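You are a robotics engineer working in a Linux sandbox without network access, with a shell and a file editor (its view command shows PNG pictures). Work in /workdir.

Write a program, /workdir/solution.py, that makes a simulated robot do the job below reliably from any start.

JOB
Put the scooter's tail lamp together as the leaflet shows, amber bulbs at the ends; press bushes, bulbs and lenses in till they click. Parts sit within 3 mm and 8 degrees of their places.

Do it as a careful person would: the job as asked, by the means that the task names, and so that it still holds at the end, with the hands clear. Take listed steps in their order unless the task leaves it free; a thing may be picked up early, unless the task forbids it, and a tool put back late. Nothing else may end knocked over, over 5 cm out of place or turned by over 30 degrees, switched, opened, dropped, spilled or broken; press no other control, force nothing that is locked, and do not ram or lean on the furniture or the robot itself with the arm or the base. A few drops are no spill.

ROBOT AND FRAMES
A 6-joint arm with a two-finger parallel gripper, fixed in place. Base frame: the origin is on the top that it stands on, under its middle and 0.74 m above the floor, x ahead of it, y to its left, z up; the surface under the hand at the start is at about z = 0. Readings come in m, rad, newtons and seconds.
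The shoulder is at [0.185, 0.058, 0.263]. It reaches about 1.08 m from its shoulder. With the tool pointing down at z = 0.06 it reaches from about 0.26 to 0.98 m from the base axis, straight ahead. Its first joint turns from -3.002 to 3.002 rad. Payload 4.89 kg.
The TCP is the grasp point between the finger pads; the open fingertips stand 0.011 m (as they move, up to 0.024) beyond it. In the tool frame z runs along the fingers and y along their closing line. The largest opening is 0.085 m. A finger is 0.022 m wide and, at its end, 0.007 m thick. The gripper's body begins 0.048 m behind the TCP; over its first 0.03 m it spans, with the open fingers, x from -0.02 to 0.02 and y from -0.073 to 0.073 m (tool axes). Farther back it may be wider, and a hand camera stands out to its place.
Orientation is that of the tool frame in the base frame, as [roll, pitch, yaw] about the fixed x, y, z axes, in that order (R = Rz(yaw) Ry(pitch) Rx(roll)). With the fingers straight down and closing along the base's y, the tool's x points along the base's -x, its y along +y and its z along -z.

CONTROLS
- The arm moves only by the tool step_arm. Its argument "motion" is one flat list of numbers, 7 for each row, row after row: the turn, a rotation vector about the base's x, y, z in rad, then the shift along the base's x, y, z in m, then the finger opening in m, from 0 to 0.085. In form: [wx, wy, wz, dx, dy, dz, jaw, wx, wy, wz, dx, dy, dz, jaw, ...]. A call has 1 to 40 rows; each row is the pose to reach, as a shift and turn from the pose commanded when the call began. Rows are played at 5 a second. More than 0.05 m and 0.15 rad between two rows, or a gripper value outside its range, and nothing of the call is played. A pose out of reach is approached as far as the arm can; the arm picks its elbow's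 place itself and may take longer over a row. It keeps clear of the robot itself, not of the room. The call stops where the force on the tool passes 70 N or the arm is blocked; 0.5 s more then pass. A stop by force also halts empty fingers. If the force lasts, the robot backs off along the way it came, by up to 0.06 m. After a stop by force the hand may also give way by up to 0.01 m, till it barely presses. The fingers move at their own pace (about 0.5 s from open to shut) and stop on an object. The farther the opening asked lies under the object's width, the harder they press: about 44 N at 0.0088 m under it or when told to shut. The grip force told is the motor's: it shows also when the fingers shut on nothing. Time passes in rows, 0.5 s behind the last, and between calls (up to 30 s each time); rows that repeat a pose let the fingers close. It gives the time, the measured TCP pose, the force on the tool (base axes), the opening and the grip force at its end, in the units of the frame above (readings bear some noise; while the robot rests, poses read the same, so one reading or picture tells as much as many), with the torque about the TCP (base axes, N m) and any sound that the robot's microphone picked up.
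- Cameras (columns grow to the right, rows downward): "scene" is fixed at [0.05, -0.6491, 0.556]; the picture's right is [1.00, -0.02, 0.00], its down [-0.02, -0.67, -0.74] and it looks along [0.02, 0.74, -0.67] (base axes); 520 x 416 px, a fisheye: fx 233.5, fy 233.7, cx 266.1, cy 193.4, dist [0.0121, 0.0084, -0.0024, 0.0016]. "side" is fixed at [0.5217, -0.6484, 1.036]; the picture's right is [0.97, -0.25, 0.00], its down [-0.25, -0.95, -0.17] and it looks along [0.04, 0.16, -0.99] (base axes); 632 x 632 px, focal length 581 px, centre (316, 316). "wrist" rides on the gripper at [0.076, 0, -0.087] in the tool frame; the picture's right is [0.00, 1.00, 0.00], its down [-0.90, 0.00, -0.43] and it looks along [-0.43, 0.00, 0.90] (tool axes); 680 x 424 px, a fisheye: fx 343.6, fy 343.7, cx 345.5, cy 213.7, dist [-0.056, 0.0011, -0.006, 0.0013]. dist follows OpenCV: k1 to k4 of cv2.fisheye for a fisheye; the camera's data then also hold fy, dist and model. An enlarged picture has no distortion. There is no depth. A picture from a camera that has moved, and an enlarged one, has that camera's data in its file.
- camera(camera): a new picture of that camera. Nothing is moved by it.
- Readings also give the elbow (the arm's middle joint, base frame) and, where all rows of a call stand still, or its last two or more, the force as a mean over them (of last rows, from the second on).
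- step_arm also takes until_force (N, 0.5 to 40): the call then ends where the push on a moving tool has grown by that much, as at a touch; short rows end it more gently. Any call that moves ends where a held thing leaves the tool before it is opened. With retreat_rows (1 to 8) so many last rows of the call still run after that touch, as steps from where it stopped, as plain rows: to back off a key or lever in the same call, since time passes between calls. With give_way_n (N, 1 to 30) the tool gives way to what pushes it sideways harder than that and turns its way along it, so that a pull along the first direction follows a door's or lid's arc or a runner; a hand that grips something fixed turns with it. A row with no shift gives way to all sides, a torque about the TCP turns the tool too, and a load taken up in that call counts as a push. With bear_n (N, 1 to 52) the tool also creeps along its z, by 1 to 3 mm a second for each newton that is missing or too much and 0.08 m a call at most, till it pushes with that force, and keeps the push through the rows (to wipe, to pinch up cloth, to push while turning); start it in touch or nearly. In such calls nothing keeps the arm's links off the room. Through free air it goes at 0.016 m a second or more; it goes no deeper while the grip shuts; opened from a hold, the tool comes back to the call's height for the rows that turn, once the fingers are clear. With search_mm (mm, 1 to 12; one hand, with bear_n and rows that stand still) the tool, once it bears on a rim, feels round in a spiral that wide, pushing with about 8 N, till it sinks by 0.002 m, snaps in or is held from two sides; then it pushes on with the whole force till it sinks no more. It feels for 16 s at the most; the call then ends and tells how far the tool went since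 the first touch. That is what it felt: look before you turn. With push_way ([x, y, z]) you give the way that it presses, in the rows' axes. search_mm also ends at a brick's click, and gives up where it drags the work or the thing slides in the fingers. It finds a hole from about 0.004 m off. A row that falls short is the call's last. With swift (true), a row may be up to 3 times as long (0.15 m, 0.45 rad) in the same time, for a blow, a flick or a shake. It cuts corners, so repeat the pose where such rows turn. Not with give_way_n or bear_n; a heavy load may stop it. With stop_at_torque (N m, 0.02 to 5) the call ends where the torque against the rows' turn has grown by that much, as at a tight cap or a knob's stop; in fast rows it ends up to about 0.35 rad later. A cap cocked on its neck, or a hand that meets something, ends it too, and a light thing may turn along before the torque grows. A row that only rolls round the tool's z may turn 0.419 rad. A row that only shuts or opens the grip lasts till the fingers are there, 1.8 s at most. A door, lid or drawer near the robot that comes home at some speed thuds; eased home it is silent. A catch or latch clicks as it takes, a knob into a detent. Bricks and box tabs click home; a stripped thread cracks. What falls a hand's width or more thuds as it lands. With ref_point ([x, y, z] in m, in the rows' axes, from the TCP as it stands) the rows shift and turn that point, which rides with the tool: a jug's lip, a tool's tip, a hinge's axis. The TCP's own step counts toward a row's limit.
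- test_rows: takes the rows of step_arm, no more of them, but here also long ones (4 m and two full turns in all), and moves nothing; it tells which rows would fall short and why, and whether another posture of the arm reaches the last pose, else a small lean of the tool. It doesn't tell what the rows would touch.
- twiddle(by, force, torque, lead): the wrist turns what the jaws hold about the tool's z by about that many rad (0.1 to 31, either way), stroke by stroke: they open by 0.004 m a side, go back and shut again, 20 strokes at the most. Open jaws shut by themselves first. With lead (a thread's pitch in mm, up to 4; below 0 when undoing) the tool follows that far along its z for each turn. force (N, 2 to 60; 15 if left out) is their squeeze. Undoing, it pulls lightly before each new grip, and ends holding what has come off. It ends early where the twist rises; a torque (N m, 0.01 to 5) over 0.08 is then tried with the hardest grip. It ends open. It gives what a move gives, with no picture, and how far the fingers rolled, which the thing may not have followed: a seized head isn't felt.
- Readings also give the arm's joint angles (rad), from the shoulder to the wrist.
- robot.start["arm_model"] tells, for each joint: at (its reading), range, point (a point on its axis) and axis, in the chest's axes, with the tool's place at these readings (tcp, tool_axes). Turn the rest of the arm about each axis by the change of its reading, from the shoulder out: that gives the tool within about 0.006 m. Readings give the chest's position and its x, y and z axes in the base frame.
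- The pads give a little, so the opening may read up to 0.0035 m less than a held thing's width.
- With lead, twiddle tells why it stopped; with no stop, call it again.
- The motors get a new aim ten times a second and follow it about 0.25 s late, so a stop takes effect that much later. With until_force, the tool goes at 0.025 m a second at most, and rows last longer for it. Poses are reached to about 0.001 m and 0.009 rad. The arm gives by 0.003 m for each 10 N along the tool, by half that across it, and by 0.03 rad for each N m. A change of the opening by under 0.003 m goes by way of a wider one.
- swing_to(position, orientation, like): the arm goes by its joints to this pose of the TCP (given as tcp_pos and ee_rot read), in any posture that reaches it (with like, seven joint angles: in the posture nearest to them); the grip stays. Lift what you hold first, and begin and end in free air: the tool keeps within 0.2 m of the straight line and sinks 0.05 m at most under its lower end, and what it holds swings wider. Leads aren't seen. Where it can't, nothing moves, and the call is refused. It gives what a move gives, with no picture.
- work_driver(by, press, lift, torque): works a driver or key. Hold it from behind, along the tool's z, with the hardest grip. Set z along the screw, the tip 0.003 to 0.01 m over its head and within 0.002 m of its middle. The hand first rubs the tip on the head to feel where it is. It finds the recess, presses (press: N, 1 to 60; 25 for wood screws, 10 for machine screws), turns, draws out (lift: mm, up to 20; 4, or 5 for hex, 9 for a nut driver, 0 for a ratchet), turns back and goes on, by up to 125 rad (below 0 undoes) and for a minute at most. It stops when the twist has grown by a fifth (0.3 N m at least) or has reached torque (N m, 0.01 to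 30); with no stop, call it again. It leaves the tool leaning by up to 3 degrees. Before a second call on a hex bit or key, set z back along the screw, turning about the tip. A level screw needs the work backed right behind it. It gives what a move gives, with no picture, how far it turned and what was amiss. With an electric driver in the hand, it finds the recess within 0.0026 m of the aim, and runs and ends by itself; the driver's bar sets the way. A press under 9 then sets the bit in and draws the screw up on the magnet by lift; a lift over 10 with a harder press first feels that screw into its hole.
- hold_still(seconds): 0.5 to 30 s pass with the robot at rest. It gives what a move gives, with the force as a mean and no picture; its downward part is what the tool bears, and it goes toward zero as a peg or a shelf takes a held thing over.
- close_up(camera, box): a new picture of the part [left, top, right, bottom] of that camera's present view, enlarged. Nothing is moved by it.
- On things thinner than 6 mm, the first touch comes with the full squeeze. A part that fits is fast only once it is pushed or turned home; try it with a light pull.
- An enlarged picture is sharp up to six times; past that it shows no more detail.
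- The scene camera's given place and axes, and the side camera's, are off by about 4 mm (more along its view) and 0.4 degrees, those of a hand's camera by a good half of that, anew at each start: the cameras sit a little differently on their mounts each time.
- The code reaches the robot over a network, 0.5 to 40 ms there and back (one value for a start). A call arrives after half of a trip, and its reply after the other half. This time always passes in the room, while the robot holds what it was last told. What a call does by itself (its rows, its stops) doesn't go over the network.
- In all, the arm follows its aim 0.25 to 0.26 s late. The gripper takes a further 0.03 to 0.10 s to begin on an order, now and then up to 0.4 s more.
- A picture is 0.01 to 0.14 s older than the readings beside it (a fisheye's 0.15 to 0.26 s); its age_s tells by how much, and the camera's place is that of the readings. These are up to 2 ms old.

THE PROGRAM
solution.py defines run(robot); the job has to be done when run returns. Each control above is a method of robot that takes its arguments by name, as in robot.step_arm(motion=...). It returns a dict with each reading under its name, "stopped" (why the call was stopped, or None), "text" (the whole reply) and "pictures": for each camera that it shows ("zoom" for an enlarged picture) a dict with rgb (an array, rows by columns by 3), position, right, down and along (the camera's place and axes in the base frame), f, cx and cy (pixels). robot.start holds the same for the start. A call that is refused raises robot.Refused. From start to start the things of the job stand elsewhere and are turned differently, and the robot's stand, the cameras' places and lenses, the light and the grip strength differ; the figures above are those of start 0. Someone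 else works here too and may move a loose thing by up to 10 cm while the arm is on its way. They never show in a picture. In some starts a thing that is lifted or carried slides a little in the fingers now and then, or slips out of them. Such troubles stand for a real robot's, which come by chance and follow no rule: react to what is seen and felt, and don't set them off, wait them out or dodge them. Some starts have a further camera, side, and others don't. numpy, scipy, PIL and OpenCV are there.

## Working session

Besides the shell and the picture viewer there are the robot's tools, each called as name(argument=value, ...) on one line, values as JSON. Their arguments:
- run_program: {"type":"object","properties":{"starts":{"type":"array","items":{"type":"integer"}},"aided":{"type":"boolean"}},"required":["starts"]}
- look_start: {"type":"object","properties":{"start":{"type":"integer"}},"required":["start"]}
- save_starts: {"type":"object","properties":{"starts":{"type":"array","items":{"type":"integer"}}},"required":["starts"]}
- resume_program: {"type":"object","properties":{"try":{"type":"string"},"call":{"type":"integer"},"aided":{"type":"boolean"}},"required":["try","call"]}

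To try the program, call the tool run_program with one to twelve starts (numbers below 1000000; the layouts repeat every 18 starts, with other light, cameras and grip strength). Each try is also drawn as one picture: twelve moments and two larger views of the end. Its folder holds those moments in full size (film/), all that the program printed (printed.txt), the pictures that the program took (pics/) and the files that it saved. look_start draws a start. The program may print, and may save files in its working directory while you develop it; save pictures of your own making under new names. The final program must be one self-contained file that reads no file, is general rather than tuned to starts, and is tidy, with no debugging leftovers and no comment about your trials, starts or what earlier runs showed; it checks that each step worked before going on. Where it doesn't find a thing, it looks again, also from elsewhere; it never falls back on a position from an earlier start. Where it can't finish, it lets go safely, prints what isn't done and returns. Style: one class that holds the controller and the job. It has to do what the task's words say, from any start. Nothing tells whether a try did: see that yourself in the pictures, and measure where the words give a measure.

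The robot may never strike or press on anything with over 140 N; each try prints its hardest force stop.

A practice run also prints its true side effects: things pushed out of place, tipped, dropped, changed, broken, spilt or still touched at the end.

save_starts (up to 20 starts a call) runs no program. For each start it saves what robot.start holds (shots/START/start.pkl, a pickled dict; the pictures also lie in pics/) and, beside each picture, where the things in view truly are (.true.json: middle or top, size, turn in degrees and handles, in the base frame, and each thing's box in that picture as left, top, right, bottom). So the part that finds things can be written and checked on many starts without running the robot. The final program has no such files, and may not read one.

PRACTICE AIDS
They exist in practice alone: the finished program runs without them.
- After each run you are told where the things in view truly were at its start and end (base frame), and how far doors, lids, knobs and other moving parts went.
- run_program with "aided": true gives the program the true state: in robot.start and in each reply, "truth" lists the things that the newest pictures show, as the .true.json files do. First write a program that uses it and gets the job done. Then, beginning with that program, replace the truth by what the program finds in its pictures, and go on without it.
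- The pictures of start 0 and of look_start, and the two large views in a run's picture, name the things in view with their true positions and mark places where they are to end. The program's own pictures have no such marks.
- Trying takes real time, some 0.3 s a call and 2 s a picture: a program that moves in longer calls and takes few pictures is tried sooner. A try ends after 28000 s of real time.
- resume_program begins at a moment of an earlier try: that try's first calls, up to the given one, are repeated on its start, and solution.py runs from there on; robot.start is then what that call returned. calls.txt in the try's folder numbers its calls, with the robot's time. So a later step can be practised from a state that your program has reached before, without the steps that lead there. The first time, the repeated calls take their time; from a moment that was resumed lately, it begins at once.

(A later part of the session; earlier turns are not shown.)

```bash
cd /workdir; sed -n 420,730p src/60_job.py
```

```text
    def choose_grasp(self, part):
        """A grasp from which the part can be put in, or failing that, one for setting it down where it is easier to take."""
        self.rechart(without=part)
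        tilts = [0] + [sign * lean for lean in (0.2, 0.35, 0.5, 0.62, 0.7, 0.785, 0.9) for sign in (1, -1)]
        for leans in ([0], tilts) if part.axes[2, 2] > 0.97 else (tilts,):
            grasps = self.grasps(part, leans)[:400]
            for grasp in grasps if len(leans) > 1 else []:
                grasp.cost += self.resting_pose(squared_up(seen_from(grasp.pose, part)))[0]
            grasps = sorted((grasp for grasp in grasps if np.isfinite(grasp.cost)), key=lambda grasp: grasp.cost)
            with suppress(Setback):
                lifted = np.array([raised(grasp.pose, 0.002) for grasp in grasps])
                return grasps[self.first_way(lifted, part.kind.size[1] + 0.013, 0.045)[0]]
        return None

    def mind_grip(self):
        """Notices a part that has left the fingers."""
        if self.held and self.reply["opening"] < self.held.kind.size[1] - min(HANDLING[self.held.kind.family].squeeze - 0.0012, 0.004):
            self.last_seen, self.held = middle_of(carried_at(self.pose, self.held)), None
            raise Setback("it slipped out of the fingers")

    def pick(self, part, grasp):
        """Takes hold of a part, after a last look from just above it."""
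        kind = part.kind
        lowest_finger = (finger_points(grasp.opening) @ tool_axes(grasp.pose).T)[:, 2].min() + grasp.pose[2]
        above = body_of(part)[:, 2].max() + 0.016 - lowest_finger
        self.rechart()
        self.travel(raised(grasp.pose, above), grasp.opening)
        view = self.zoom(middle_of(part), kind.size[0] * 1.3 + 0.03)
        now = fit_part(part, [view], (0.003, 0.003, 1e-5, 1e-4, 1e-4, 0.05))
        self.debug_part("pregrasp", now, [view], part)  #D
        self.last_seen = middle_of(part)
        if now.score < 0.5 or np.linalg.norm(middle_of(now) - middle_of(part)) > 0.003:
            raise Setback("it is no longer where it was")
        self.settle(raised(grasp.pose, above))
        if self.line(raised(grasp.pose, 0.004), 0.005, until_force=5) or self.line(grasp.pose, 0.002, until_force=5):
            if self.pose[2] - grasp.pose[2] > 0.002:
                self.rise(above)
                raise Setback("a finger met something")
        else:
            self.settle(grasp.pose, 0.001)
        if kind.family == "seal":
            # The pad that arrives first tips a seal, so it is centred and freed again before it is gripped.
            self.set_jaw(kind.size[1] + 0.0002)
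            self.set_jaw(kind.size[1] + 0.0035)
            if part.position[2] < 0.002:
                self.line(raised(self.pose, -0.004), 0.0005, until_force=1.5)
        self.set_jaw(kind.size[1] - HANDLING[kind.family].squeeze)
        self.forget(part)
        held = squared_up(seen_from(self.pose, part))
        print("  grip", (1e3 * (self.pose - grasp.pose)[:3]).round(1), self.reply["opening"], self.reply["grip_force"], "held", (middle_of(held) * 1e3).round(1))  #D
        pinched = placed(held, UP * HANDLING[kind.family].height)
        z = held.axes[:, 2] if kind.family == "bulb" else unit(held.axes[:, 2] * [1, 0, 1])
        y = unit([0, 1, 0] - z[1] * z)
        self.held = Record(kind=kind, position=pinched * [1, 0, 1] - z * HANDLING[kind.family].height, axes=np.stack([np.cross(y, z), y, z], -1))
        self.mind_grip()
        self.rechart()
        self.rise(0.012)
        self.mind_grip()

    def look_in_hand(self):
        """Measures how the part sits in the fingers now."""
        expected = carried_at(self.pose, self.held)
        view = self.zoom(middle_of(expected), expected.kind.size[0] * 1.3 + 0.03)
        tool = tool_axes(self.pose)
        steady = fit_part(expected, [view], (0.002, 0.0003, 1e-5, 1e-4, 1e-4, 1e-4), tool, (0.002, 0.001))
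        free = fit_part(expected, [view], (0.005, 0.0005, 0.005, 0.01, 0.2, 0.01), tool)
        self.debug_held(view, expected, steady, free)  #D
        best = free if free.score > steady.score + 0.15 and free.score > 0.6 else steady
        if best.score > 0.5:
            self.held = squared_up(seen_from(self.pose, best))

    def let_go(self):
        """Opens a little, draws the fingers up clear of the part and gives the part as it was left."""
        part, self.held = carried_at(self.pose, self.held), None
        self.set_jaw(part.kind.size[1] + 0.008)
        self.rise(0.025)
        self.last_seen = middle_of(part)
        return part

    def set_down(self):
        """Stands the held part on a free spot of the bench where it can be taken from straight above."""
        self.look_in_hand()
        _, pose = self.resting_pose(self.held)
        if pose is None:
            pose = raised(self.pose * [0, 0, 1, 0, 1, 1], -body_of(carried_at(self.pose, self.held))[:, 2].min())
        spots = GRID[::10, ::10].reshape(-1, 3).astype(float)
        spots = spots[self.layers[0][::10, ::10].ravel() > self.held.kind.size[0] / 2 + 0.04]
        upright = [np.column_stack([spots + [0, 0, 0.04], np.tile([heading, 0, 0], (len(spots), 1))]) for heading in (0, np.pi / 2)]
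        spots = spots[(np.minimum(*(self.room(poses, WIDEST) for poses in upright)) > 0.012)
                      & (abs(np.linalg.norm((spots - self.shoulder())[:, :2], axis=1) - 0.62) < 0.22)]
        spots = spots[np.argsort(np.linalg.norm(spots - self.pose[:3], axis=1) + 0.5 * np.linalg.norm(spots, axis=1))][:40]
        poses = np.array([np.r_[spot + about_z(angle) @ pose[:3], pose[3] + angle, pose[4:]]
                          for spot in spots for angle in np.arange(12) * np.pi / 6]).reshape(-1, 6)
        usable = self.room(raised(poses, 0.015), self.jaw + 0.015) > 0.012
        cost = np.linalg.norm((poses - self.pose)[:, :2], axis=1) + 0.5 * np.linalg.norm(poses[:, :2], axis=1) + 0.03 * self.wrist_turn(poses)
        goal = raised(self.travel(raised(ranked(poses, cost, usable), 0.015)), -0.015)
        print("  set down at", goal.round(3))  #D
        self.line(raised(goal, 0.003), 0.004, until_force=4)
        self.line(raised(goal, -0.003), 0.0008, until_force=2.5)
        self.mind_grip()
        print("  touched", (1e3 * (self.pose - goal)[:3]).round(1), self.reply["wrist_force"])  #D
        part = self.let_go()
        part.score = 2.0
        self.believe(part)

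    def drag(self, part):
        """Draws a part that cannot be gripped into the open, with the closed fingertips on its top."""
        body = body_of(part)
        top = np.r_[middle_of(part)[:2], body[:, 2].max()]
        edge = along_edges(body) * [1, 1, 0] + UP * 0.003
        shifts = np.concatenate([ring(length, 0, 16) for length in (0.02, 0.035)])
        gaps = np.array([sample(self.layers[0], cells_of(edge + shifts[:, None] * share)) for share in (0, 0.3, 0.6, 1)])
        free = (gaps > np.minimum(gaps[0] - 0.001, 0.004)).all((0, 2))
        poses = np.array([[0, 0, 0, heading, lean, 0] for heading in np.arange(24) * np.pi / 12 for lean in (0, 0.25, 0.5, 0.7)])
        poses[:, :3] = top - tool_axes(poses)[..., 2] * fingertip(0) + UP * 0.011 * np.sin(poses[:, 4:5])
        cost = poses[:, 4] + 0.05 * self.wrist_turn(poses)
        beyond_reach = np.linalg.norm((top + shifts - self.shoulder())[:, :2], axis=1) - 0.85
        for shift in ranked(shifts, np.maximum(beyond_reach, 0) - gaps[-1].min(1) - gaps[-1].mean(1), free):
            ways = [raised(poses, 0.03), raised(poses, 0.006), raised(poses, 0.006) + np.r_[shift, 0, 0, 0]]
            usable = np.minimum.reduce([self.room(way, 0) for way in ways]) > 0.005
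            if usable.any():
                self.rechart()
                start = self.travel(raised(ranked(poses, cost, usable), 0.012), 0)
                print("  drag", start.round(3), shift.round(3))  #D
                self.line(raised(start, -0.012 - part.kind.size[2]), 0.002, until_force=2.5)
                self.line(self.pose + np.r_[shift, 0, 0, 0], 0.003, bear_n=4, push_way=[0, 0, -1])
                self.rise(start[2] + 0.01 - self.pose[2])
                part.position = part.position + shift
                return
        raise Setback("there is no way to grip or move it")

    # ------------------------------------------------------------ putting in

    def seat_pose(self, seat):
        """The pose that has the held part in its seat, the fingers closing where there is room for them."""
        first = np.pi / 2 if self.held.kind.family == "bush" else 0.0
        poses = np.array([pose_holding(self.held, np.array(seat), heading) for heading in (first, first + np.pi)])
        gaps = self.room(raised(poses, 0.004), self.jaw + 0.008)
        usable = (gaps > -1) & self.posture(raised(poses, 0.04)).reached
        if not usable.any():
            raise Setback("its seat is out of reach")
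        return poses[np.where(usable, 0.1 * self.wrist_turn(poses) - 300 * np.minimum(gaps, 0.002), np.inf).argmin()]

    def clicks_due(self):
        return sum(HANDLING[part.kind.family].clicks for part in self.seated)

    def feel_in(self, goal, width):
        """Lowers the held part into its seat, feeling round for it where it bears on the rim. Tells whether it went in."""
        handling, clicks = HANDLING[self.held.kind.family], self.clicks

        def is_in():
            self.mind_grip()
            return self.clicks > clicks if handling.clicks else self.pose[2] - goal[2] < 0.0045

        if not handling.clicks:
            self.line(raised(goal, 0.0015), 0.0012, until_force=1.5)
            print("  lowered to", (1e3 * (self.pose - goal)[:3]).round(1), self.reply["wrist_force"])  #D
        for _ in range(3):
            before = self.pose
            if not is_in():
                self.stay(8, bear_n=handling.push, search_mm=width, push_way=[0, 0, -1])
                print("  search", width, "from", (1e3 * (before - goal)[:3]).round(1), "to", (1e3 * (self.pose - goal)[:3]).round(1), self.clicks, self.reply["wrist_force"], self.reply["opening"], str(self.reply["stopped"])[:30])  #D
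            if before[2] - self.pose[2] < 0.0015:
                break
        return is_in()

    def put_in(self, seat):
        """Brings the held part into its seat and lets it go there."""
        family = self.held.kind.family
        to_rim = HANDLING[family].rim - seat[2]
        hover = HANDLING[family].hover - seat[2]
        self.travel(raised(self.seat_pose(seat), hover))
        for width in (2, 4, 6):
            self.look_in_hand()
            goal = self.seat_pose(seat)
            if np.hypot(goal[4], goal[5]) > 0.25:
                raise Setback("it sits askew in the fingers")
            if abs(wrap(goal[3] - self.pose[3])) > 0.3:
                self.travel(raised(goal, hover))
            self.settle(raised(goal, hover), 0.001)
            if not self.line(raised(goal, to_rim + 0.003), 0.005, until_force=4):
                self.settle(raised(goal, to_rim + 0.003))
            if self.feel_in(goal, width):
                self.let_go()
                return
            self.rise(goal[2] + hover - self.pose[2])
            self.mind_grip()
        raise Setback("it would not go in")

    def measure_seat(self, ideal):
        """How the part in or on a seat lies, from two pictures; None if none is there."""
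        views = self.look_twice(middle_of(ideal), ideal.kind.size[0] + 0.05)
        guesses = [ideal] + [moved(ideal, np.r_[UP * 0.003 - way * 0.002, np.cross(way, UP) * 0.09]) for way in ring(1, 0, 8)]
        guesses += [moved(ideal, np.r_[shift, 0, 0, 0]) for shift in ring(0.004, 0.006, 8)]
        fits = [fit_part(guess, views, (0.002, 0.002, 0.002, 0.05, 0.05, 0.05), reaches=(0.002, 0.0015, 0.001)) for guess in guesses]
        part = max(fits, key=lambda fit: fit.score - 5 * np.linalg.norm(fit.position - ideal.position))
        self.debug_part("seat", part, views, ideal)  #D
        return part if part.score > 0.65 else None

    def touch_top(self, part, opening, force):
        """Brings the fingertips down on a part till they bear with a force. Gives the pose that they came from."""
        top = np.r_[middle_of(part)[:2], body_of(part)[:, 2].max() + fingertip(opening)]
        poses = np.array([[*top, heading, 0, 0] for heading in np.arange(0, 2 * np.pi, np.pi if opening else np.pi / 2)])
        self.rechart()
        start = self.travel(raised(ranked(poses, self.wrist_turn(poses), self.posture(poses).reached), 0.016), opening)
        self.settle(raised(start, -0.012))
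        self.line(raised(start, -0.024), 0.001, until_force=force)
        return start

    def press(self, part):
        """Presses on a part's top with the closed fingertips."""
        start = self.touch_top(part, 0, HANDLING[part.kind.family].push)
        print("  pressed", part.kind.name, (1e3 * (self.pose - start)[2] + 16).round(1), self.clicks)  #D
        self.rise(start[2] - self.pose[2])

    def nudge(self, part, ideal):
        """Slides a part that hangs on its collar toward its place, with a fingertip bearing on each side of its rim."""
        way = (middle_of(ideal) - middle_of(part)) * [1, 1, 0]
        way -= 0.0015 * unit(part.axes[:, 2] * [1, 1, 0]) * (part.axes[2, 2] < 0.9993)
        start = self.touch_top(part, part.kind.size[1] - 0.0045, 2)
        goal = self.pose + np.r_[way, 0, 0, 0]
        self.play(np.vstack([steps(self.pose, goal, 0.0006)] + [goal] * 5), bear_n=3, push_way=[0, 0, -1])
        print("  nudged", (1e3 * way).round(1), (1e3 * (self.pose - start)[:3]).round(1), self.reply["wrist_force"])  #D
        self.rise(start[2] - self.pose[2])

    def confirm(self, ideal):
        """Whether a part is home in its seat: heard to click, or seen there. Helps one that is nearly home."""
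        clicks = HANDLING[ideal.kind.family].clicks
        for attempt in range(5):
            if clicks and self.clicks > self.clicks_due():
                return True
            part = self.measure_seat(ideal)
            if part is None:
                return False
            off = middle_of(part) - middle_of(ideal)
            askew = np.linalg.norm(turn_between(ideal.axes, part.axes)[:2 if is_round(part.kind) else 3])
            if np.linalg.norm(off) < 0.0021 and askew < 0.045 and (attempt >= 2 or not clicks):
                return True
            if clicks and np.linalg.norm(off[:2]) > 0.0025:
                break
            self.press(part) if clicks else self.nudge(part, ideal)
        self.believe(part)
        return False

    def count_in(self, ideal):
        """Counts a part as done, and presses again on any that was heard to come loose."""
        self.seated.append(ideal)
        for part in self.seated[::-1]:
            if self.clicks < self.clicks_due() and HANDLING[part.kind.family].clicks:
                with suppress(Setback):
                    self.press(part)
        self.clicks = self.clicks_due()

    def fit_one(self, kind, seat):
        """Brings one part of a kind to a seat, starting over from a new look after any setback."""
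        ideal = Record(kind=kind, position=np.array(seat), axes=np.eye(3))
        self.last_seen = None
        for _ in range(14):
            try:
                if self.held:
                    self.set_down()
                elif self.last_seen is not None and np.linalg.norm((self.last_seen - seat)[:2]) < 0.01 and self.confirm(ideal):
                    return self.count_in(ideal)
                part = self.find(kind)
                grasp = self.choose_grasp(part)
                if grasp is None:
                    self.drag(part)
                    continue
                print("  grasp", grasp.pose.round(3), round(grasp.opening, 3), round(grasp.gap, 4))  #D
                self.pick(part, grasp)
                if abs(grasp.pose[4:]).max() < 0.15 and part.axes[2, 2] > 0.97:
                    self.put_in(seat)
            except Lost:
                raise
            except (Setback, self.robot.Refused) as setback:
                print(f"{kind.name}: {setback}; trying again")
        raise Setback(f"the {kind.name} could not be put in")

    def withdraw(self):
        """Puts down whatever is still held and takes the hand well up."""
        for step in ([self.set_down] if self.held else []) + [lambda: self.rise(max(0.18 - self.pose[2], 0))]:
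            try:
                step()
            except (Setback, self.robot.Refused):
                if self.held:
                    self.line(raised(self.pose, -self.pose[2]), 0.004, until_force=3)
                    self.let_go()

    def work(self):
        tasks = [(kind, seat) for kind in KINDS for seat in kind.seats]
        try:
            self.find_lamp()
            self.search(np.zeros(3), 0.42)
            print("FOUND", [(part.kind.name, round(part.score, 2)) for part in self.loose if part.score < 0.8], len(self.loose))  #D
            for kind, seat in tasks:
                print("==", kind.name, seat[0], self.reply["clock"])  #D
                self.fit_one(kind, seat)
            print("The lamp is put together.")
        except (Setback, self.robot.Refused) as setback:
            print(f"Stopped: {setback}. Not in place:", ", ".join(kind.name for kind, _ in tasks[len(self.seated):]))
        self.withdraw()


def run(robot):
    LampAssembler(robot).work()
```

```bash
cd /workdir; cat src/20_camera.py src/40_parts.py src/50_bench.py
```

```text
# ---------------------------------------------------------------- pictures
# A view is a picture with its camera: position, axes (rows right, down, along), f and centre.

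def project(view, points):
    local = (points - view.position) @ view.axes.T
    if view.dist is None:
        scale = 1 / np.maximum(local[..., 2], 1e-3)
    else:
        radius = np.hypot(local[..., 0], local[..., 1]) + 1e-12
        angle = np.arctan2(radius, local[..., 2])
        bent = np.minimum(angle, 1.3) ** 2
        scale = angle * np.polyval([*view.dist[::-1], 1.0], bent) / radius
    return local[..., :2] * scale[..., None] * view.f + view.centre


def remounted(view, error):
    """The view with its camera shifted and turned, both along the camera's own axes."""
    return Record(**{**vars(view), "position": view.position + error[:3] @ view.axes,
                     "axes": turn(error[3:6]).T @ view.axes})


def sample(image, pixels, outside=None):
    """Bilinear values of an image at an array of pixel positions."""
    grid = (pixels - 0.5).astype(np.float32).reshape(-1, pixels.shape[-2], 2)
    border = cv2.BORDER_REPLICATE if outside is None else cv2.BORDER_CONSTANT
    values = cv2.remap(image, grid, None, cv2.INTER_LINEAR, borderMode=border, borderValue=outside or 0)
    return values.reshape(*pixels.shape[:-1], *image.shape[2:])


def plane(low, high, cell, z):
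    """Middles of the cells of a level grid, as rows (y) by columns (x) by 3."""
    x, y = np.meshgrid(*(np.arange(a + cell / 2, b, cell) for a, b in zip(low, high)))
    return np.stack([x, y, np.full_like(x, z)], -1)


def blur(image, sigma):
    return cv2.GaussianBlur(image, (0, 0), sigma)


def disc(radius):
    return cv2.getStructuringElement(cv2.MORPH_ELLIPSE, (2 * int(radius) + 1,) * 2)


def peaks(score, spacing, least):
    """Rows and columns of the local maxima above `least`, best first."""
    rows, columns = np.nonzero((score >= cv2.dilate(score, np.ones((spacing, spacing), np.uint8))) & (score > least))
    order = np.argsort(-score[rows, columns])
    return rows[order], columns[order]


def find_edges(image, pixels, normals, reach, ridge=None):
    """Near each pixel, the spot along its normal where the image falls most steeply (or, given a
    ridge's half width in pixels, where a bright line lies). Gives the spots and their contrasts."""
    flank, half = 10, round(4 * (ridge or 0))
    if ridge:
        kernel = np.r_[np.full(flank, -0.5 / flank), np.full(2 * half + 1, 1 / (2 * half + 1)), np.full(flank, -0.5 / flank)]
    else:
        kernel = np.r_[np.ones(flank), 0, -np.ones(flank)] / flank
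    count = int(4 * reach) + 1 + half + flank
    offsets = np.arange(-count, count + 1) / 4
    contrast = cv2.filter2D(sample(image, pixels[:, None] + offsets[:, None] * normals[:, None]), -1, kernel[None])
    is_peak = contrast >= cv2.dilate(contrast, np.ones((1, 3), np.uint8))
    rated = np.where(is_peak & (abs(offsets) <= reach), contrast * np.exp(-0.5 * (offsets / reach) ** 2), 0)
    best, rows = rated.argmax(1), np.arange(len(pixels))
    found = rated[rows, best] > 0
    return pixels + (offsets[best] * found)[:, None] * normals, contrast[rows, best] * found


# ---------------------------------------------------------------- finding parts

# For each look: the contrast of a fair edge, the least by which a part stands out, and its least tone.
LOOKS = {"blue": (0.15, 0.2, 0.4), "amber": (0.12, 0.15, 0.9), "red": (0.15, 0.2, 0.55), "pale": (0.06, 0.04, -0.15)}
ON_BENCH = (0.01, 0.01, 1e-5, 1e-4, 1e-4, 0.3)


def bench_tint(view, middle):
    """The commonest colour around the lamp."""
    colours = sample(blur(view.rgb, 1), project(view, plane(middle[:2] - 0.25, middle[:2] + 0.25, 0.004, 0)), 0.0)
    colours = colours[colours.mean(-1) > 45] + 8
    warmth = np.log(colours[:, 0] / colours[:, 2])
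    counts, bounds = np.histogram(warmth, np.arange(-1, 1, 0.02))
    return np.median(colours[abs(warmth - bounds[np.convolve(counts, [1, 2, 1], "same").argmax()] - 0.01) < 0.03], 0)


def add_tones(view, tint):
    """Adds an image for each look, with the bench near zero, and the mask of what the hand leaves in sight."""
    balanced = (blur(view.rgb, 0.7) + 8) / tint
    grey = balanced.mean(-1)
    red, green, blue = cv2.split(balanced / grey[..., None])
    warm, light = red - blue, np.log(grey)
    like_bench = (abs(warm) < 0.05) & (light > -0.8)
    light -= np.median(light[like_bench]) if like_bench.any() else 0
    view.tones = {"warm": warm, "light": light, "pale": np.maximum(light - 0.5 * abs(warm), -0.5), "blue": -warm,
                  "amber": np.minimum(2.1 * (red - green), 2.6 * (green - blue)), "red": red - 2 * green + blue}
    sight = np.zeros(warm.shape, np.uint8)
    sight[4:-4, 4:-4] = 1
    finger = finger_points(view.opening)
    knuckle = np.concatenate([finger[-24:], corners(0.04, 0.024, -0.055) + [0, 0.063, 0]])
    for piece in (finger[:32], finger[:32] * [1, -1, 1], knuckle, knuckle * [1, -1, 1], corners(0.06, 0.15, -0.05)):
        pixels = project(view, piece @ view.tool.T + view.tcp)
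        cv2.fillConvexPoly(sight, cv2.convexHull(np.int32(pixels)), 0)
    view.sight = cv2.erode(sight, disc(4)).astype(np.float32)
    return view


def outline(view, part, count=64):
    """Points of a part's model that show as edges in a view, and their outward normals in the picture."""
    pieces = part.kind.pieces
    pixels = [project(view, placed(part, piece)).astype(np.float32) for piece in pieces]
    hulls = [cv2.convexHull(cloud, returnPoints=False)[:, 0] for cloud in pixels]
    points, normals = [], []
    for piece, cloud, hull in list(zip(pieces, pixels, hulls))[:1 if part.kind.family == "bulb" else None]:
        loop = np.append(hull, hull[0])
        sides = np.diff(cloud[loop], axis=0)
        lengths = np.r_[0, np.cumsum(np.linalg.norm(sides, axis=1))]
        steps = (np.arange(count) + 0.5) / count * lengths[-1]
        along = np.stack([np.interp(steps, lengths, column) for column in piece[loop].T], -1)
        bare = np.ones(count, bool)
        for other, other_hull in zip(pixels, hulls):
            if other is not cloud:
                bare &= [cv2.pointPolygonTest(other[other_hull], tuple(pixel), True) < -1
                         for pixel in project(view, placed(part, along))]
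        points.append(along[bare])
        normals.append(unit(sides[np.searchsorted(lengths, steps) - 1][bare]) @ [[0, -1], [1, 0]])
        count //= 2
    return np.concatenate(points), np.concatenate(normals)


def match_edges(view, part, reach):
    """The part's outline in sight, each point with its normal, the nearest edge and how distinct that is (0 to 1)."""
    points, normals = outline(view, part)
    pixels = project(view, placed(part, points))
    shown = sample(view.sight, pixels[None], 0.0)[0] > 0.5
    scale = view.f[0] / max((middle_of(part) - view.position) @ view.axes[2], 0.03)
    if shown.sum() < 8:
        return Record(view=view, points=points[:0], normals=normals[:0], spots=pixels[:0], weights=np.zeros(0), scale=scale, share=0.0)
    spots, contrast = find_edges(view.tones[part.kind.look], pixels[shown], normals[shown], max(reach * scale, 1.5),
                                 part.kind.line and part.kind.line * scale)
    weights = np.clip(contrast / LOOKS[part.kind.look][0] - 0.5, 0, 1)
    return Record(view=view, points=points[shown], normals=normals[shown], spots=spots, weights=weights, scale=scale, share=shown.mean())


def edge_gaps(match, part):
    """How far each edge lies from the model, in millimetres."""
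    return ((project(match.view, placed(part, match.points)) - match.spots) * match.normals).sum(1) / match.scale * 1000


def fit_part(guess, views, spread, frame=np.eye(3), reaches=(0.004, 0.003, 0.0015, 0.001)):
    """Moves a part's model onto the edges in the views. `spread` tells how far it may be off: three shifts and three
    turns, along the axes of `frame`. The result has a score: the share of its outline that is borne out."""
    basis = np.kron(np.eye(2), frame) * spread
    change, part = np.zeros(6), guess
    for reach in reaches:
        matches = [match_edges(view, part, reach) for view in views]
        weights = np.concatenate([match.weights for match in matches])

        def gaps(x):
            trial = moved(guess, basis @ x)
            return np.concatenate([edge_gaps(match, trial) for match in matches])

        now = gaps(change)
        slopes = np.stack([(gaps(change + 0.01 * step) - now) / 0.01 for step in np.eye(6)], -1)
        step = np.zeros(6)
        for _ in range(5):
            trust = weights / (1 + ((now + slopes @ step) / (250 * reach)) ** 2)
            step = -np.linalg.solve(slopes.T * trust @ slopes + np.eye(6), slopes.T * trust @ now + change)
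        change = change + step
        part = moved(guess, basis @ change)
    matches = [match_edges(view, part, 0.001) for view in views]
    part.scores = [float((match.weights * np.exp(-(edge_gaps(match, part) / (0.5 + 700 / match.scale)) ** 2)).mean()) if match.share else 0.0
                   for match in matches]
    part.score, part.share = min(part.scores), min(match.share for match in matches)
    return part


def from_above(view, tone, grid):
    """A tone of the view at the cells of a level grid, with zero where they are out of sight."""
    pixels = project(view, grid)
    return sample(view.tones[tone], pixels, 0.0) * (sample(view.sight, pixels, 0.0) > 0.5)


def round_spots(image, least):
    """Cells of a millimetre image with a patch about as wide as a bush or a bulb, as (row, column, yaw)."""
    image = blur(image, 1.5)
    score = blur(cv2.erode(image, disc(4)) - cv2.morphologyEx(image, cv2.MORPH_OPEN, np.ones((25, 25), np.uint8)), 2)
    return [(row, column, 0.0) for row, column in zip(*peaks(score, 15, least))][:8]


def oblong_spots(image, kind, least):
    """Cells of a millimetre image where an oblong part's patch or rim shows, as (row, column, yaw)."""
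    length, width = (int(1000 * size) for size in kind.size[:2])
    if kind.line:
        length, width = (round(2000 * half) for half in kind.pieces[0][0, :2])
    best, yaws = np.full(image.shape, -1, np.float32), np.zeros(image.shape, np.float32)
    side = int(np.hypot(*image.shape))
    for degrees in range(0, 90 if length == width else 180, 5):
        warp = cv2.getRotationMatrix2D((image.shape[1] / 2, image.shape[0] / 2), degrees, 1)
        warp[:, 2] += (side - np.array(image.shape[::-1])) / 2
        turned = cv2.warpAffine(image, warp, (side, side))
        if kind.line:
            sides = []
            for axis, span, apart in ((0, length, width), (1, width, length)):
                lines = cv2.blur(turned, (span - 14, 2) if axis == 0 else (2, span - 14))
                lines -= (np.roll(lines, 3, axis) + np.roll(lines, -3, axis)) / 2
                sides += [np.roll(lines, apart // 2, axis), np.roll(lines, -apart // 2, axis)]
            score = np.minimum.reduce(sides)
        else:
            score = 2 * cv2.blur(turned, (length, width)) - 1.6 * cv2.blur(turned, (length + 24, width + 24))
        score = cv2.warpAffine(score, warp, image.shape[::-1], flags=cv2.WARP_INVERSE_MAP | cv2.INTER_LINEAR)
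        yaws[score > best] = np.radians(degrees)
        best = np.maximum(best, score)
    return [(row, column, yaws[row, column]) for row, column in zip(*peaks(best, 31, least))][:4]


def postures(kind, yaw):
    """The ways a part may rest on the bench or in its holder, as (axes, height of its middle); upright comes first."""
    ways = [(about_z(yaw), kind.size[2] / 2 + (0.009 if kind.family == "seal" else 0))]
    ways += {"bush": [(about_y(np.pi), 0.009)], "bulb": [(np.eye(3), 0.0235)]}.get(kind.family, [])
    if is_round(kind):
        tilt, height = (np.pi / 2, 0.0085) if kind.family == "bush" else (1.39, 0.0075)
        ways += [(about_z(angle) @ about_y(tilt), height) for angle in np.arange(8) * np.pi / 4]
    return ways


def guess_at(kind, view, point, axes, height):
    """A part whose bulk lies on the ray from the camera through a point, its middle at a given height."""
    bulk = axes @ kind.pieces[0].mean(0)
    level = height + bulk[2] - axes[2, 2] * kind.size[2] / 2
    on_ray = view.position + (point - view.position) * (level - view.position[2]) / (point[2] - view.position[2])
    return Record(kind=kind, position=on_ray - bulk, axes=axes)


def has_colour(view, part):
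    """Whether the inside of a patch-like part has its kind's colour."""
    piece = part.kind.pieces[0]
    pixels = project(view, placed(part, (piece + piece.mean(0)) / 2))[None]
    tones = {name: np.percentile(sample(tone, pixels), 70) for name, tone in view.tones.items()}
    if part.kind.look == "pale":
        return bool(part.kind.line) or (abs(tones["warm"]) < 0.3 and tones["pale"] > LOOKS["pale"][2])
    return tones[part.kind.look] > LOOKS[part.kind.look][2]


def spot_parts(view, kind, around, radius, lift=0.0):
    """For each spot within about `radius` of a place where a view may show a part of a kind, the postures that
    fit there, best first. The parts are taken to rest `lift` over the bench."""
    height = postures(kind, 0.0)[0][1] - kind.size[2] / 2 + kind.pieces[0][:, 2].mean() + lift
    grid = plane(around[:2] - radius - kind.size[0] * 0.7, around[:2] + radius + kind.size[0] * 0.7, 0.001, height)
    image, (_, least, tone) = from_above(view, kind.look, grid), LOOKS[kind.look]
    if kind.look != "pale":
        image = np.clip(image - tone + 0.3, 0, 0.7)
    found = []
    for row, column, yaw in round_spots(image, least) if is_round(kind) else oblong_spots(image, kind, least):
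        fits = []
        for axes, level in postures(kind, yaw):
            fits.append(fit_part(guess_at(kind, view, grid[row, column], axes, level + lift), [view], ON_BENCH))
            if fits[0].score < 0.25 or not has_colour(view, fits[0]):
                break
        fits = [part for part in fits if part.score > 0.45 and part.share > 0.6 and has_colour(view, part)]
        found += [sorted(fits, key=merit, reverse=True)] if fits else []
    return found


def merit(part):
    return part.score + 0.05 * (part.axes[2, 2] > 0.95)


def locate(kind, views, around, radius, is_taken):
    """The pose of a part near a place that two views agree on, or None."""
    for lift in (0.0, 0.012, 0.024, 0.036, 0.05):
        guesses = [part for fits in spot_parts(views[0], kind, around, radius, lift) for part in fits[:6]]
        for tilt in (0.02, 0.3):
            fits = [fit_part(guess, views, (0.005, 0.005, 0.005, tilt, tilt, 0.2)) for guess in guesses]
            fits = [part for part in fits if part.score > 0.7 and body_of(part)[:, 2].min() > -0.003 and not is_taken(part)]
            if fits:
                part = max(fits, key=merit)
                lowest = body_of(part)[:, 2].min()
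                return fit_part(moved(part, np.r_[0, 0, -lowest, 0, 0, 0]), views, ON_BENCH) if lowest < 0.0025 else part
    return None


def along_rest(view, seal):
    """The seal with its x along the wooden rest under it, so that its sides at +y and -y overhang."""
    def wood_under_sides(part):
        strips = np.array([[x, y, 0] for x in (-0.012, 0, 0.012) for y in (-0.0235, 0.0235)])
        return sample(view.tones["warm"], project(view, placed(part, strips))[None]).mean()

    ways = [seal, moved(seal, [0, 0, 0, 0, 0, np.pi / 2])]
    return min(ways, key=wood_under_sides) if seal.kind.size[0] == seal.kind.size[1] else seal


# ---------------------------------------------------------------- the bench and what stands on it

CELL, EXTENT = 0.002, 0.66
GRID = plane((-EXTENT, -EXTENT), (EXTENT, EXTENT), CELL, 0.0).astype(np.float32)
LEVELS = np.array([0.004, 0.007, 0.013, 0.018, 0.024, 0.028, 0.034, 0.041, 0.045, 0.057, 0.065, 0.08, 0.1, 0.125, 0.15,
                   0.18, 0.215, 0.25, 9.0])
WOOD_TOP, UNKNOWN_TOP, LEAFLET_TOP, LEAFLET_RISE = 0.018, 0.057, 0.25, 1.5


def cells_of(points):
    return (points[..., :2] + EXTENT) / CELL


def shaped(mask, operation, radius):
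    return cv2.morphologyEx(mask.astype(np.uint8), operation, disc(radius / CELL)) > 0


def big_patches(mask, area):
    _, labels, stats, _ = cv2.connectedComponentsWithStats(mask.astype(np.uint8), connectivity=4)
    return mask & (stats[:, cv2.CC_STAT_AREA] * CELL ** 2 > area)[labels]


def block_of(points):
    """The heights of a convex thing whose top is level."""
    heights = np.zeros(GRID.shape[:2], np.float32)
    hull = cv2.convexHull(np.int32(np.round((cells_of(points) - 0.5) * 16)))
    return cv2.fillConvexPoly(heights, hull, float(points[:, 2].max()), shift=4)


HOUSING = np.maximum.reduce([block_of(corners(0.244, 0.102, 0.006) + [0, 0.011, 0]), block_of(corners(0.23, 0.066, 0.034)),
                             block_of(corners(0.214, 0.052, 0.04))]
                            + [block_of(ring(0.014, LUG_TOP) + [x, LUG_Y, 0]) for x in LUGS])


def bench_signs(view):
    """What a view shows at each cell: anything at all, plainly the bench, nearly the bench, paper or wall, wood."""
    pixels = project(view, GRID)
    shown = (sample(view.sight, pixels, 0.0) > 0.5) & ((GRID - view.position) @ view.axes[2] > 0.05)
    warm, light = (sample(view.tones[name], pixels, 0.0) for name in ("warm", "light"))
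    wood = (warm > 0.35) & (sample(view.tones["amber"], pixels, 0.0) < 0.9) & (sample(view.tones["red"], pixels, 0.0) < 0.4)
    return shown & np.array([shown, (abs(blur(warm, 1)) < 0.055) & (light > -0.8) & (light < 0.45),
                             (abs(warm) < 0.3) & (light > -1.0) & (light < 0.45),
                             (warm > 0.04) & (warm < 0.25) & (light > 0.1), wood])


def chart(signs, parts):
    """Heights of what stands on the bench apart from the parts. Leaflets lean back from their foot,
    and beyond the bench's edges there may be walls."""
    shown, bench, nearly, paper, wood = signs
    known = np.maximum.reduce([HOUSING] + [block_of(body_of(part)) for part in parts]) > 0
    top = big_patches(shaped(bench > 0, cv2.MORPH_OPEN, 0.006), 0.01)
    inside = block_of(np.concatenate([GRID[top][::7], corners(0.25, 0.13, 0)]) + UP) > 0
    wood = shaped((nearly == 0) & (wood > 0.4 * shown), cv2.MORPH_CLOSE, 0.007) & ~shaped(HOUSING > 0, cv2.MORPH_DILATE, 0.008)
    wood = shaped(wood, cv2.MORPH_OPEN, 0.004)
    near = shaped(known | wood, cv2.MORPH_DILATE, 0.014)
    other = shaped((nearly == 0) & ~near, cv2.MORPH_OPEN, 0.004)
    leaflets = big_patches((paper > 0) & ~top & inside & ~shaped(known | wood, cv2.MORPH_DILATE, 0.006), 0.004)
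    rows = np.arange(len(GRID))[:, None]
    leaflets = np.maximum.accumulate(rows * shaped(leaflets, cv2.MORPH_CLOSE, 0.02)) > np.maximum.accumulate(rows * top)
    depth = np.cumsum(leaflets, 0)
    depth -= np.maximum.accumulate(np.where(leaflets, 0, depth), 0)
    ramp = np.minimum(depth * CELL * LEAFLET_RISE + 0.004 * leaflets, LEAFLET_TOP)
    feet = GRID[..., 1][depth == 1]
    behind = GRID[..., 1] - (np.median(feet) if len(feet) else EXTENT)
    walls = ~inside | (behind > LEAFLET_TOP / LEAFLET_RISE)
    heights = np.maximum.reduce([HOUSING, wood * WOOD_TOP, (other & ~leaflets) * UNKNOWN_TOP, ramp, walls * LEVELS[-1]])
    return Record(heights=heights.astype(np.float32), wood=wood, bench=inside & ~leaflets, unseen=shown == 0, in_front=behind < 0.06)


def distance_layers(heights):
    """For each level, how far every cell is from the nearest thing that rises over the level below."""
    return [cv2.distanceTransform((heights <= below + 1e-4).astype(np.uint8), cv2.DIST_L2, 5) * CELL - CELL / 2
            for below in np.r_[0, LEVELS[:-1]]]


def clearance(layers, points):
    """The gaps between points and the bench with all on it; below zero inside things."""
    cells = cells_of(points)
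    z = gaps = points[..., 2]
    for level, layer in zip(LEVELS, layers):
        aside = sample(layer, cells)
        gaps = np.minimum(gaps, np.where(aside > 0, np.hypot(aside, np.maximum(z - level, 0)), np.maximum(z - level, -0.02)))
    return gaps
```

```bash
cd /workdir; cat src/30_lamp.py; cat dev/debug.py; cat dev/tr.sh dev/build.sh dev/t7.py dev/t10.py dev/old.py; ls dev runs
```

```text
# ---------------------------------------------------------------- finding the lamp

def brassiness(view):
    return (view.rgb[..., 0] + view.rgb[..., 1]) / 2 - view.rgb[..., 2]


def socket_rings(view, low, high, cell):
    """Places in the plane of the sockets' rims where a brass ring stands out from black, with their scores."""
    grid = plane(low, high, cell, SOCKET_TOP)
    pixels = project(view, grid)
    brass = sample(brassiness(view) / (view.rgb.mean(-1) + 60), pixels, outside=0.0)
    size = int(0.014 / cell)
    radius = np.hypot(*np.mgrid[-size:size + 1, -size:size + 1]) * cell
    rim = (abs(radius - 0.006) < 0.0013).astype(np.float32)
    around = (abs(radius - 0.0115) < 0.002).astype(np.float32)
    bore = (radius < 0.003).astype(np.float32)
    score = cv2.filter2D(brass, -1, rim / rim.sum() - 0.75 * around / around.sum() - 0.25 * bore / bore.sum())
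    rows, columns = peaks(score, int(0.02 / cell) | 1, 0.04)
    return grid[rows, columns][:80], score[rows, columns][:80]


def lamp_candidates(view, low, high, cell):
    """Rows of four rings spaced like the sockets in a black housing, as (score, middle, yaw), best first."""
    rings, scores = socket_rings(view, low, high, cell)
    light = view.rgb.mean(-1)
    floor = np.array([[x, y, SOCKET_TOP] for x in (-0.097, -0.065, -0.035, 0, 0.035, 0.065, 0.097) for y in (-0.016, 0.016)])
    found = []
    for i, j in itertools.combinations(range(len(rings)), 2):
        span = rings[j] - rings[i]
        if abs(np.linalg.norm(span) - 2 * SOCKETS[-1]) > 0.008:
            continue
        middle, yaw = (rings[i] + rings[j]) / 2, np.arctan2(span[1], span[0])
        misses = np.array([np.linalg.norm(rings - middle - x * unit(span), axis=1) for x in SOCKETS])
        darkness = np.median(sample(light, project(view, floor @ about_z(yaw).T + middle * [1, 1, 0])))
        if misses.min(1).max() < 0.005 and darkness < 0.75 * np.median(light[light > 15]):
            found.append((scores[misses.argmin(1)].min(), middle * [1, 1, 0], yaw))
    return sorted(found, key=lambda candidate: -candidate[0])


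def facing_lugs(view, middle, yaw):
    """Of the two ways along the lamp, the one that has the black lugs on its left."""
    spots = np.concatenate([ring(0.008, LUG_TOP, 12) + [x, LUG_Y, 0] for x in LUGS])

    def brightness(angle):
        return sample(view.rgb[..., 0].copy(), project(view, spots @ about_z(angle).T + middle)).mean()

    return min((yaw, wrap(yaw + np.pi)), key=brightness)


def calibrate(views, middle, yaw):
    """Fits the lamp's place and the camera's mounting error to the sockets' rims in several views.
    Gives the middle, the yaw, the error and the remaining misfit in pixels."""
    centres = np.array([[x, 0, SOCKET_TOP] for x in SOCKETS])
    spread = np.array([0.003] * 3 + [0.005] * 3 + [1, 1, 0.002, 1])
    state = np.r_[np.zeros(6), middle, yaw]
    prior = state.copy()

    def pixels(view, x, points):
        return project(remounted(view, x), points @ about_z(x[9]).T + x[6:9])

    def solve(misfits):
        return least_squares(lambda x: np.r_[misfits(x), 0.3 * (x - prior) / spread], state,
                             x_scale=0.001, loss="soft_l1", f_scale=0.5).x

    seen = []
    for view in views:
        rings, _ = socket_rings(view, middle[:2] - 0.11, middle[:2] + 0.11, 0.0005)
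        for centre in centres:
            misses = np.linalg.norm(rings - about_z(yaw) @ centre - middle, axis=1)
            if len(rings) and misses.min() < 0.012:
                seen.append((view, centre, project(view, rings[misses.argmin()])))
    if len(seen) < 10:
        return middle, yaw, np.zeros(6), np.inf
    state = solve(lambda x: np.concatenate([pixels(view, x, centre) - pixel for view, centre, pixel in seen]))

    rims = [(centre + ring(radius, 0), way * ring(1, 0)) for centre in centres
            for radius, way in ((SOCKET_BORE / 2, -1), (SOCKET_WIDTH / 2, 1))]
    points, outward = (np.concatenate(column) for column in zip(*rims))
    images = [np.log(blur(view.rgb[..., :2].mean(-1), 0.7) + 30) for view in views]
    for reach in (3.0, 2.0, 2.0):
        edges = []
        for view, image in zip(views, images):
            at = pixels(view, state, points)
            along = unit(pixels(view, state, points + 1e-4 * np.cross(outward, UP)) - at)
            normals = along[:, ::-1] * [1, -1]
            normals *= np.sign(((pixels(view, state, points + 1e-4 * outward) - at) * normals).sum(1))[:, None]
            spots, contrast = find_edges(image, at, normals, reach)
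            edges.append((view, spots, normals * np.clip(contrast / 0.25, 0, 1)[:, None]))

        def misfits(x):
            return np.concatenate([((pixels(view, x, points) - spots) * normals).sum(1) for view, spots, normals in edges])

        state = solve(misfits)
    return state[6:9], state[9], state[:6], np.median(abs(misfits(state)))




import pickle, time, traceback, gzip
NAMES = dict(zip(["blue mounting bush","square reflector","long reflector","amber flasher bulb","clear stop bulb","square grey seal","long grey seal","amber lens","red lens"], KINDS))
np.set_printoptions(suppress=True, linewidth=200)
class Debugged(LampAssembler):
    log = []; count = 0
    def debug_picture(self, reply, name, view):
        view.n = len(self.log); view.truth = [dict(t, p=(np.array(t['centre']) - self.origin) @ self.frame) for t in reply.get("truth") or []]
        self.log.append(dict(tag=name, picture={k: v for k, v in reply["pictures"][name].items() if k != "rgb"}, truth=reply.get("truth"), tcp=self.reply["tcp_pos"], rot=self.reply["ee_rot"], jaw=self.reply["opening"],
                             held=self.held and (self.held.kind.name, self.held.position, self.held.axes)))
    def vs_truth(self, part, view):
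        ts = [t for t in view.truth if NAMES.get(t['name']) is part.kind]
        if not ts: return ''
        t = min(ts, key=lambda t: np.linalg.norm(t['p'] - middle_of(part)))
        return 'err %s tilt %s' % (((middle_of(part) - t['p']) * 1e3).round(1), t['tilt'])
    def debug_part(self, what, part, views, before=None):
        if part is None: print('  ', what, 'NONE', [v.n for v in views]); return
        print('  ', what, [v.n for v in views], (middle_of(part) * 1e3).round(1), 'z', part.axes[:, 2].round(2), np.round(part.scores, 2),
              'moved %s' % ((middle_of(part) - middle_of(before)) * 1e3).round(1) if before else '', self.vs_truth(part, views[-1]))
    def debug_held(self, view, expected, *fits):
        T = tool_axes(self.pose)
        print('   inhand', view.n, *['| %.2f %s %s' % (f.score, ((middle_of(f) - middle_of(expected)) @ T * 1e3).round(1), np.degrees(turn_between(expected.axes, f.axes) @ T).round(1)) for f in fits], self.vs_truth(expected, view))
    def debug_move(self, options):
        self.count += 1; stopped = self.reply['stopped']
        if self.reply.get('heard', 'snap') != 'snap' or (stopped and not options): print('     [%.0f s]' % self.reply['clock'], self.reply.get('heard', ''), (stopped or '')[:60], self.reply['opening'])
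    def fit_one(self, kind, seat):
        self.checkpoint()
        super().fit_one(kind, seat)
    def checkpoint(self):
        state = {k: v for k, v in vars(self).items() if k not in ('robot', 'reply', 'layers', 'bench', 'count')}
        pickle.dump((state, KINDS), gzip.open('state_%d.pkl.gz' % self.robot.calls, 'wb', compresslevel=1))
        print('   (call %d)' % self.robot.calls)

class Counting:
    def __init__(self, robot, calls=0): self.inner, self.calls, self.start, self.Refused = robot, calls, robot.start, robot.Refused
    def __getattr__(self, name):
        def call(**k):
            self.calls += 1
            return getattr(self.inner, name)(**k)
        return call

def restored(robot, run, call):
    state, kinds = pickle.load(gzip.open('/workdir/runs/%s/state_%d.pkl.gz' % (run, call)))
    job = Debugged.__new__(Debugged); vars(job).update(state); job.robot = Counting(robot, call)
    for part in job.loose + job.seated: part.kind = KINDS[[k.name for k in kinds].index(part.kind.name)]
    job.read(robot.start); job.bench = job.layers = None; job.rechart()
    return job

def make(robot): return Debugged(Counting(robot))
def go(job): job.work()

def run(robot):
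    job = make(robot)
    try:
        go(job)
    except Exception:
        traceback.print_exc(limit=-3, file=__import__('sys').stdout)
    print('CPU %.0f s, %d moves, %d pictures' % (time.process_time(), job.count, len(job.log)))
    pickle.dump(dict(log=job.log, middle=job.origin, yaw=np.arctan2(job.frame[1, 0], job.frame[0, 0]), error=job.mount_error, tint=job.tint,
                     heights=job.bench and job.bench.heights.astype(np.float16)), open('log.pkl', 'wb'))
#!/bin/bash
# dev/tr.sh RUN : the notable lines of a run's traces
for d in /workdir/runs/$1_start*; do echo "### ${d##*/}"; grep -E 'FOUND \[\(|again|NONE|drag|pressed|nudged|falls short|CPU|pop|thud|Error|Stopped|File |blocked|force on|search [46]' $d/trace.txt | grep -v 'snap stopped' | cut -c1-${2:-130} | uniq -c | sed 's/^ *1 //' | head -${3:-14}; done
#!/bin/bash
# dev/build.sh final | debug [extra file]
cd /workdir
if [ "$1" = final ]; then cat src/*.py | grep -v '#D$' > solution.py
else
  cat src/*.py dev/debug.py $2 > tmp/full.py
  # debug output goes to a file, so that the tool's reply stays short
  sed -e 's/^import itertools$/import itertools, builtins\nTRACE = open("trace.txt", "w")\ndef print(*a, **k): builtins.print(*a, file=TRACE, flush=True)/' -e "s/file=__import__('sys').stdout/file=TRACE/" tmp/full.py > solution.py
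fi
python3 -c "import ast;ast.parse(open('solution.py').read())"; wc -l solution.py
import sys; sys.path.insert(0,'dev')
from t3 import *
KN={k.name:k for k in KINDS}
def got(r,ns=None):
    V,L=load_run('runs/'+r,G)
    for i,v in enumerate(V): v.n=i; v.held=L['log'][i]['held']
    return V,L
def held_views(r,fam):
    V,L=got(r)
    return [add_tones(v,L['tint']) for v in V if v.held and KN[v.held[0]].family in fam]
def expected(v):
    k=KN[v.held[0]]; return Record(kind=k,position=v.tcp+v.tool@v.held[1],axes=v.tool@v.held[2])
def true_of(v,part):
    ts=[t for t in v.truth if NAMES.get(t['name']) is part.kind]
    return min(ts,key=lambda t:np.linalg.norm(t['p']-middle_of(part)))
if __name__=='__main__':
  I=[]
  for r in ('016_start12','016_start10','015_start19','016_start6','015_start18','016_start5'):
    for v in held_views(r,('seal',)):
        e=expected(v); t=true_of(v,e); T=v.tool
        fits=[]
        for roll in (0,.08,-.08):
            g=moved(e,np.r_[T@[0,0,-abs(roll)*.03],T@[roll,0,0]])
            fits.append(fit_part(g,[v],(0.003,0.0005,0.003,0.08,0.1,0.01),T))
        f=max(fits,key=lambda f:f.score)
        print(r,v.n,'true',(t['p']-middle_of(e))@T*1e3,t['tilt'],t['foot_top_z'],'fit',(middle_of(f)-middle_of(e))@T*1e3,np.degrees(turn_between(e.axes,f.axes)@T),np.array([f.score for f in fits]))
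        if t['tilt']>=4 or len(I)<1: I.append(draw(v,f,400))
  save('tmp/a.png',grid(I[:6],3))
import sys; sys.path.insert(0,'dev')
from t7 import *
r=sys.argv[1]; V,L=got(r); I=[]
for n in map(int,sys.argv[2].split(',')):
    v=V[n]; im=cv2.resize(v.rgb.astype(np.uint8),(300,300),interpolation=cv2.INTER_AREA); cv2.putText(im,str(n),(3,14),0,.5,(0,255,0),1); I.append(im)
save('tmp/a.png',grid(I,4))

def from_log(robot, run, start):
    L = pickle.load(open('/workdir/runs/%s/log.pkl' % run, 'rb'))
    job = Debugged(Record(start=pickle.load(open('/workdir/shots/%d/start.pkl' % start, 'rb'))))
    job.robot = Counting(robot)
    job.origin, job.frame, job.mount_error, job.tint = L['middle'], about_z(L['yaw']), L['error'], L['tint']
    job.read(robot.start); job.layers = distance_layers(L['heights'].astype(np.float32)); job.signs = np.zeros((5, *GRID.shape[:2]), np.uint16)
    job.rechart = lambda without=None: None
    job.bench = Record(heights=L['heights'])
    return job
dev:
base_explore.py
build.sh
cal3.npy
collect_run.py
data.py
debug.py
dist.py
hous0.json
hous0.py
lib.py
meas1.py
meas2.py
meas3.py
old.py
proto1.py
proto2.py
proto3.py
proto4.py
sheet.py
short.sh
t1.py
t10.py
t2.py
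t3.py
t4.py
t5.py
t6.py
t7.py
t8.py
t9.py
tr.sh
x1.py
x2.py

runs:
002_start1
003_start0
004_start3
005_start3
006_start3
007_start3
008_start3
009_start3
010_start3
011_start3
012_start3
013_start23
013_start45
014_start18
014_start20
014_start22
014_start24
015_start18
015_start19
015_start3
016_start10
016_start12
016_start17
016_start5
016_start6
016_start7
017_start12
018_start12
019_start12
020_start10
020_start11
020_start12
020_start16
020_start17
020_start6
```

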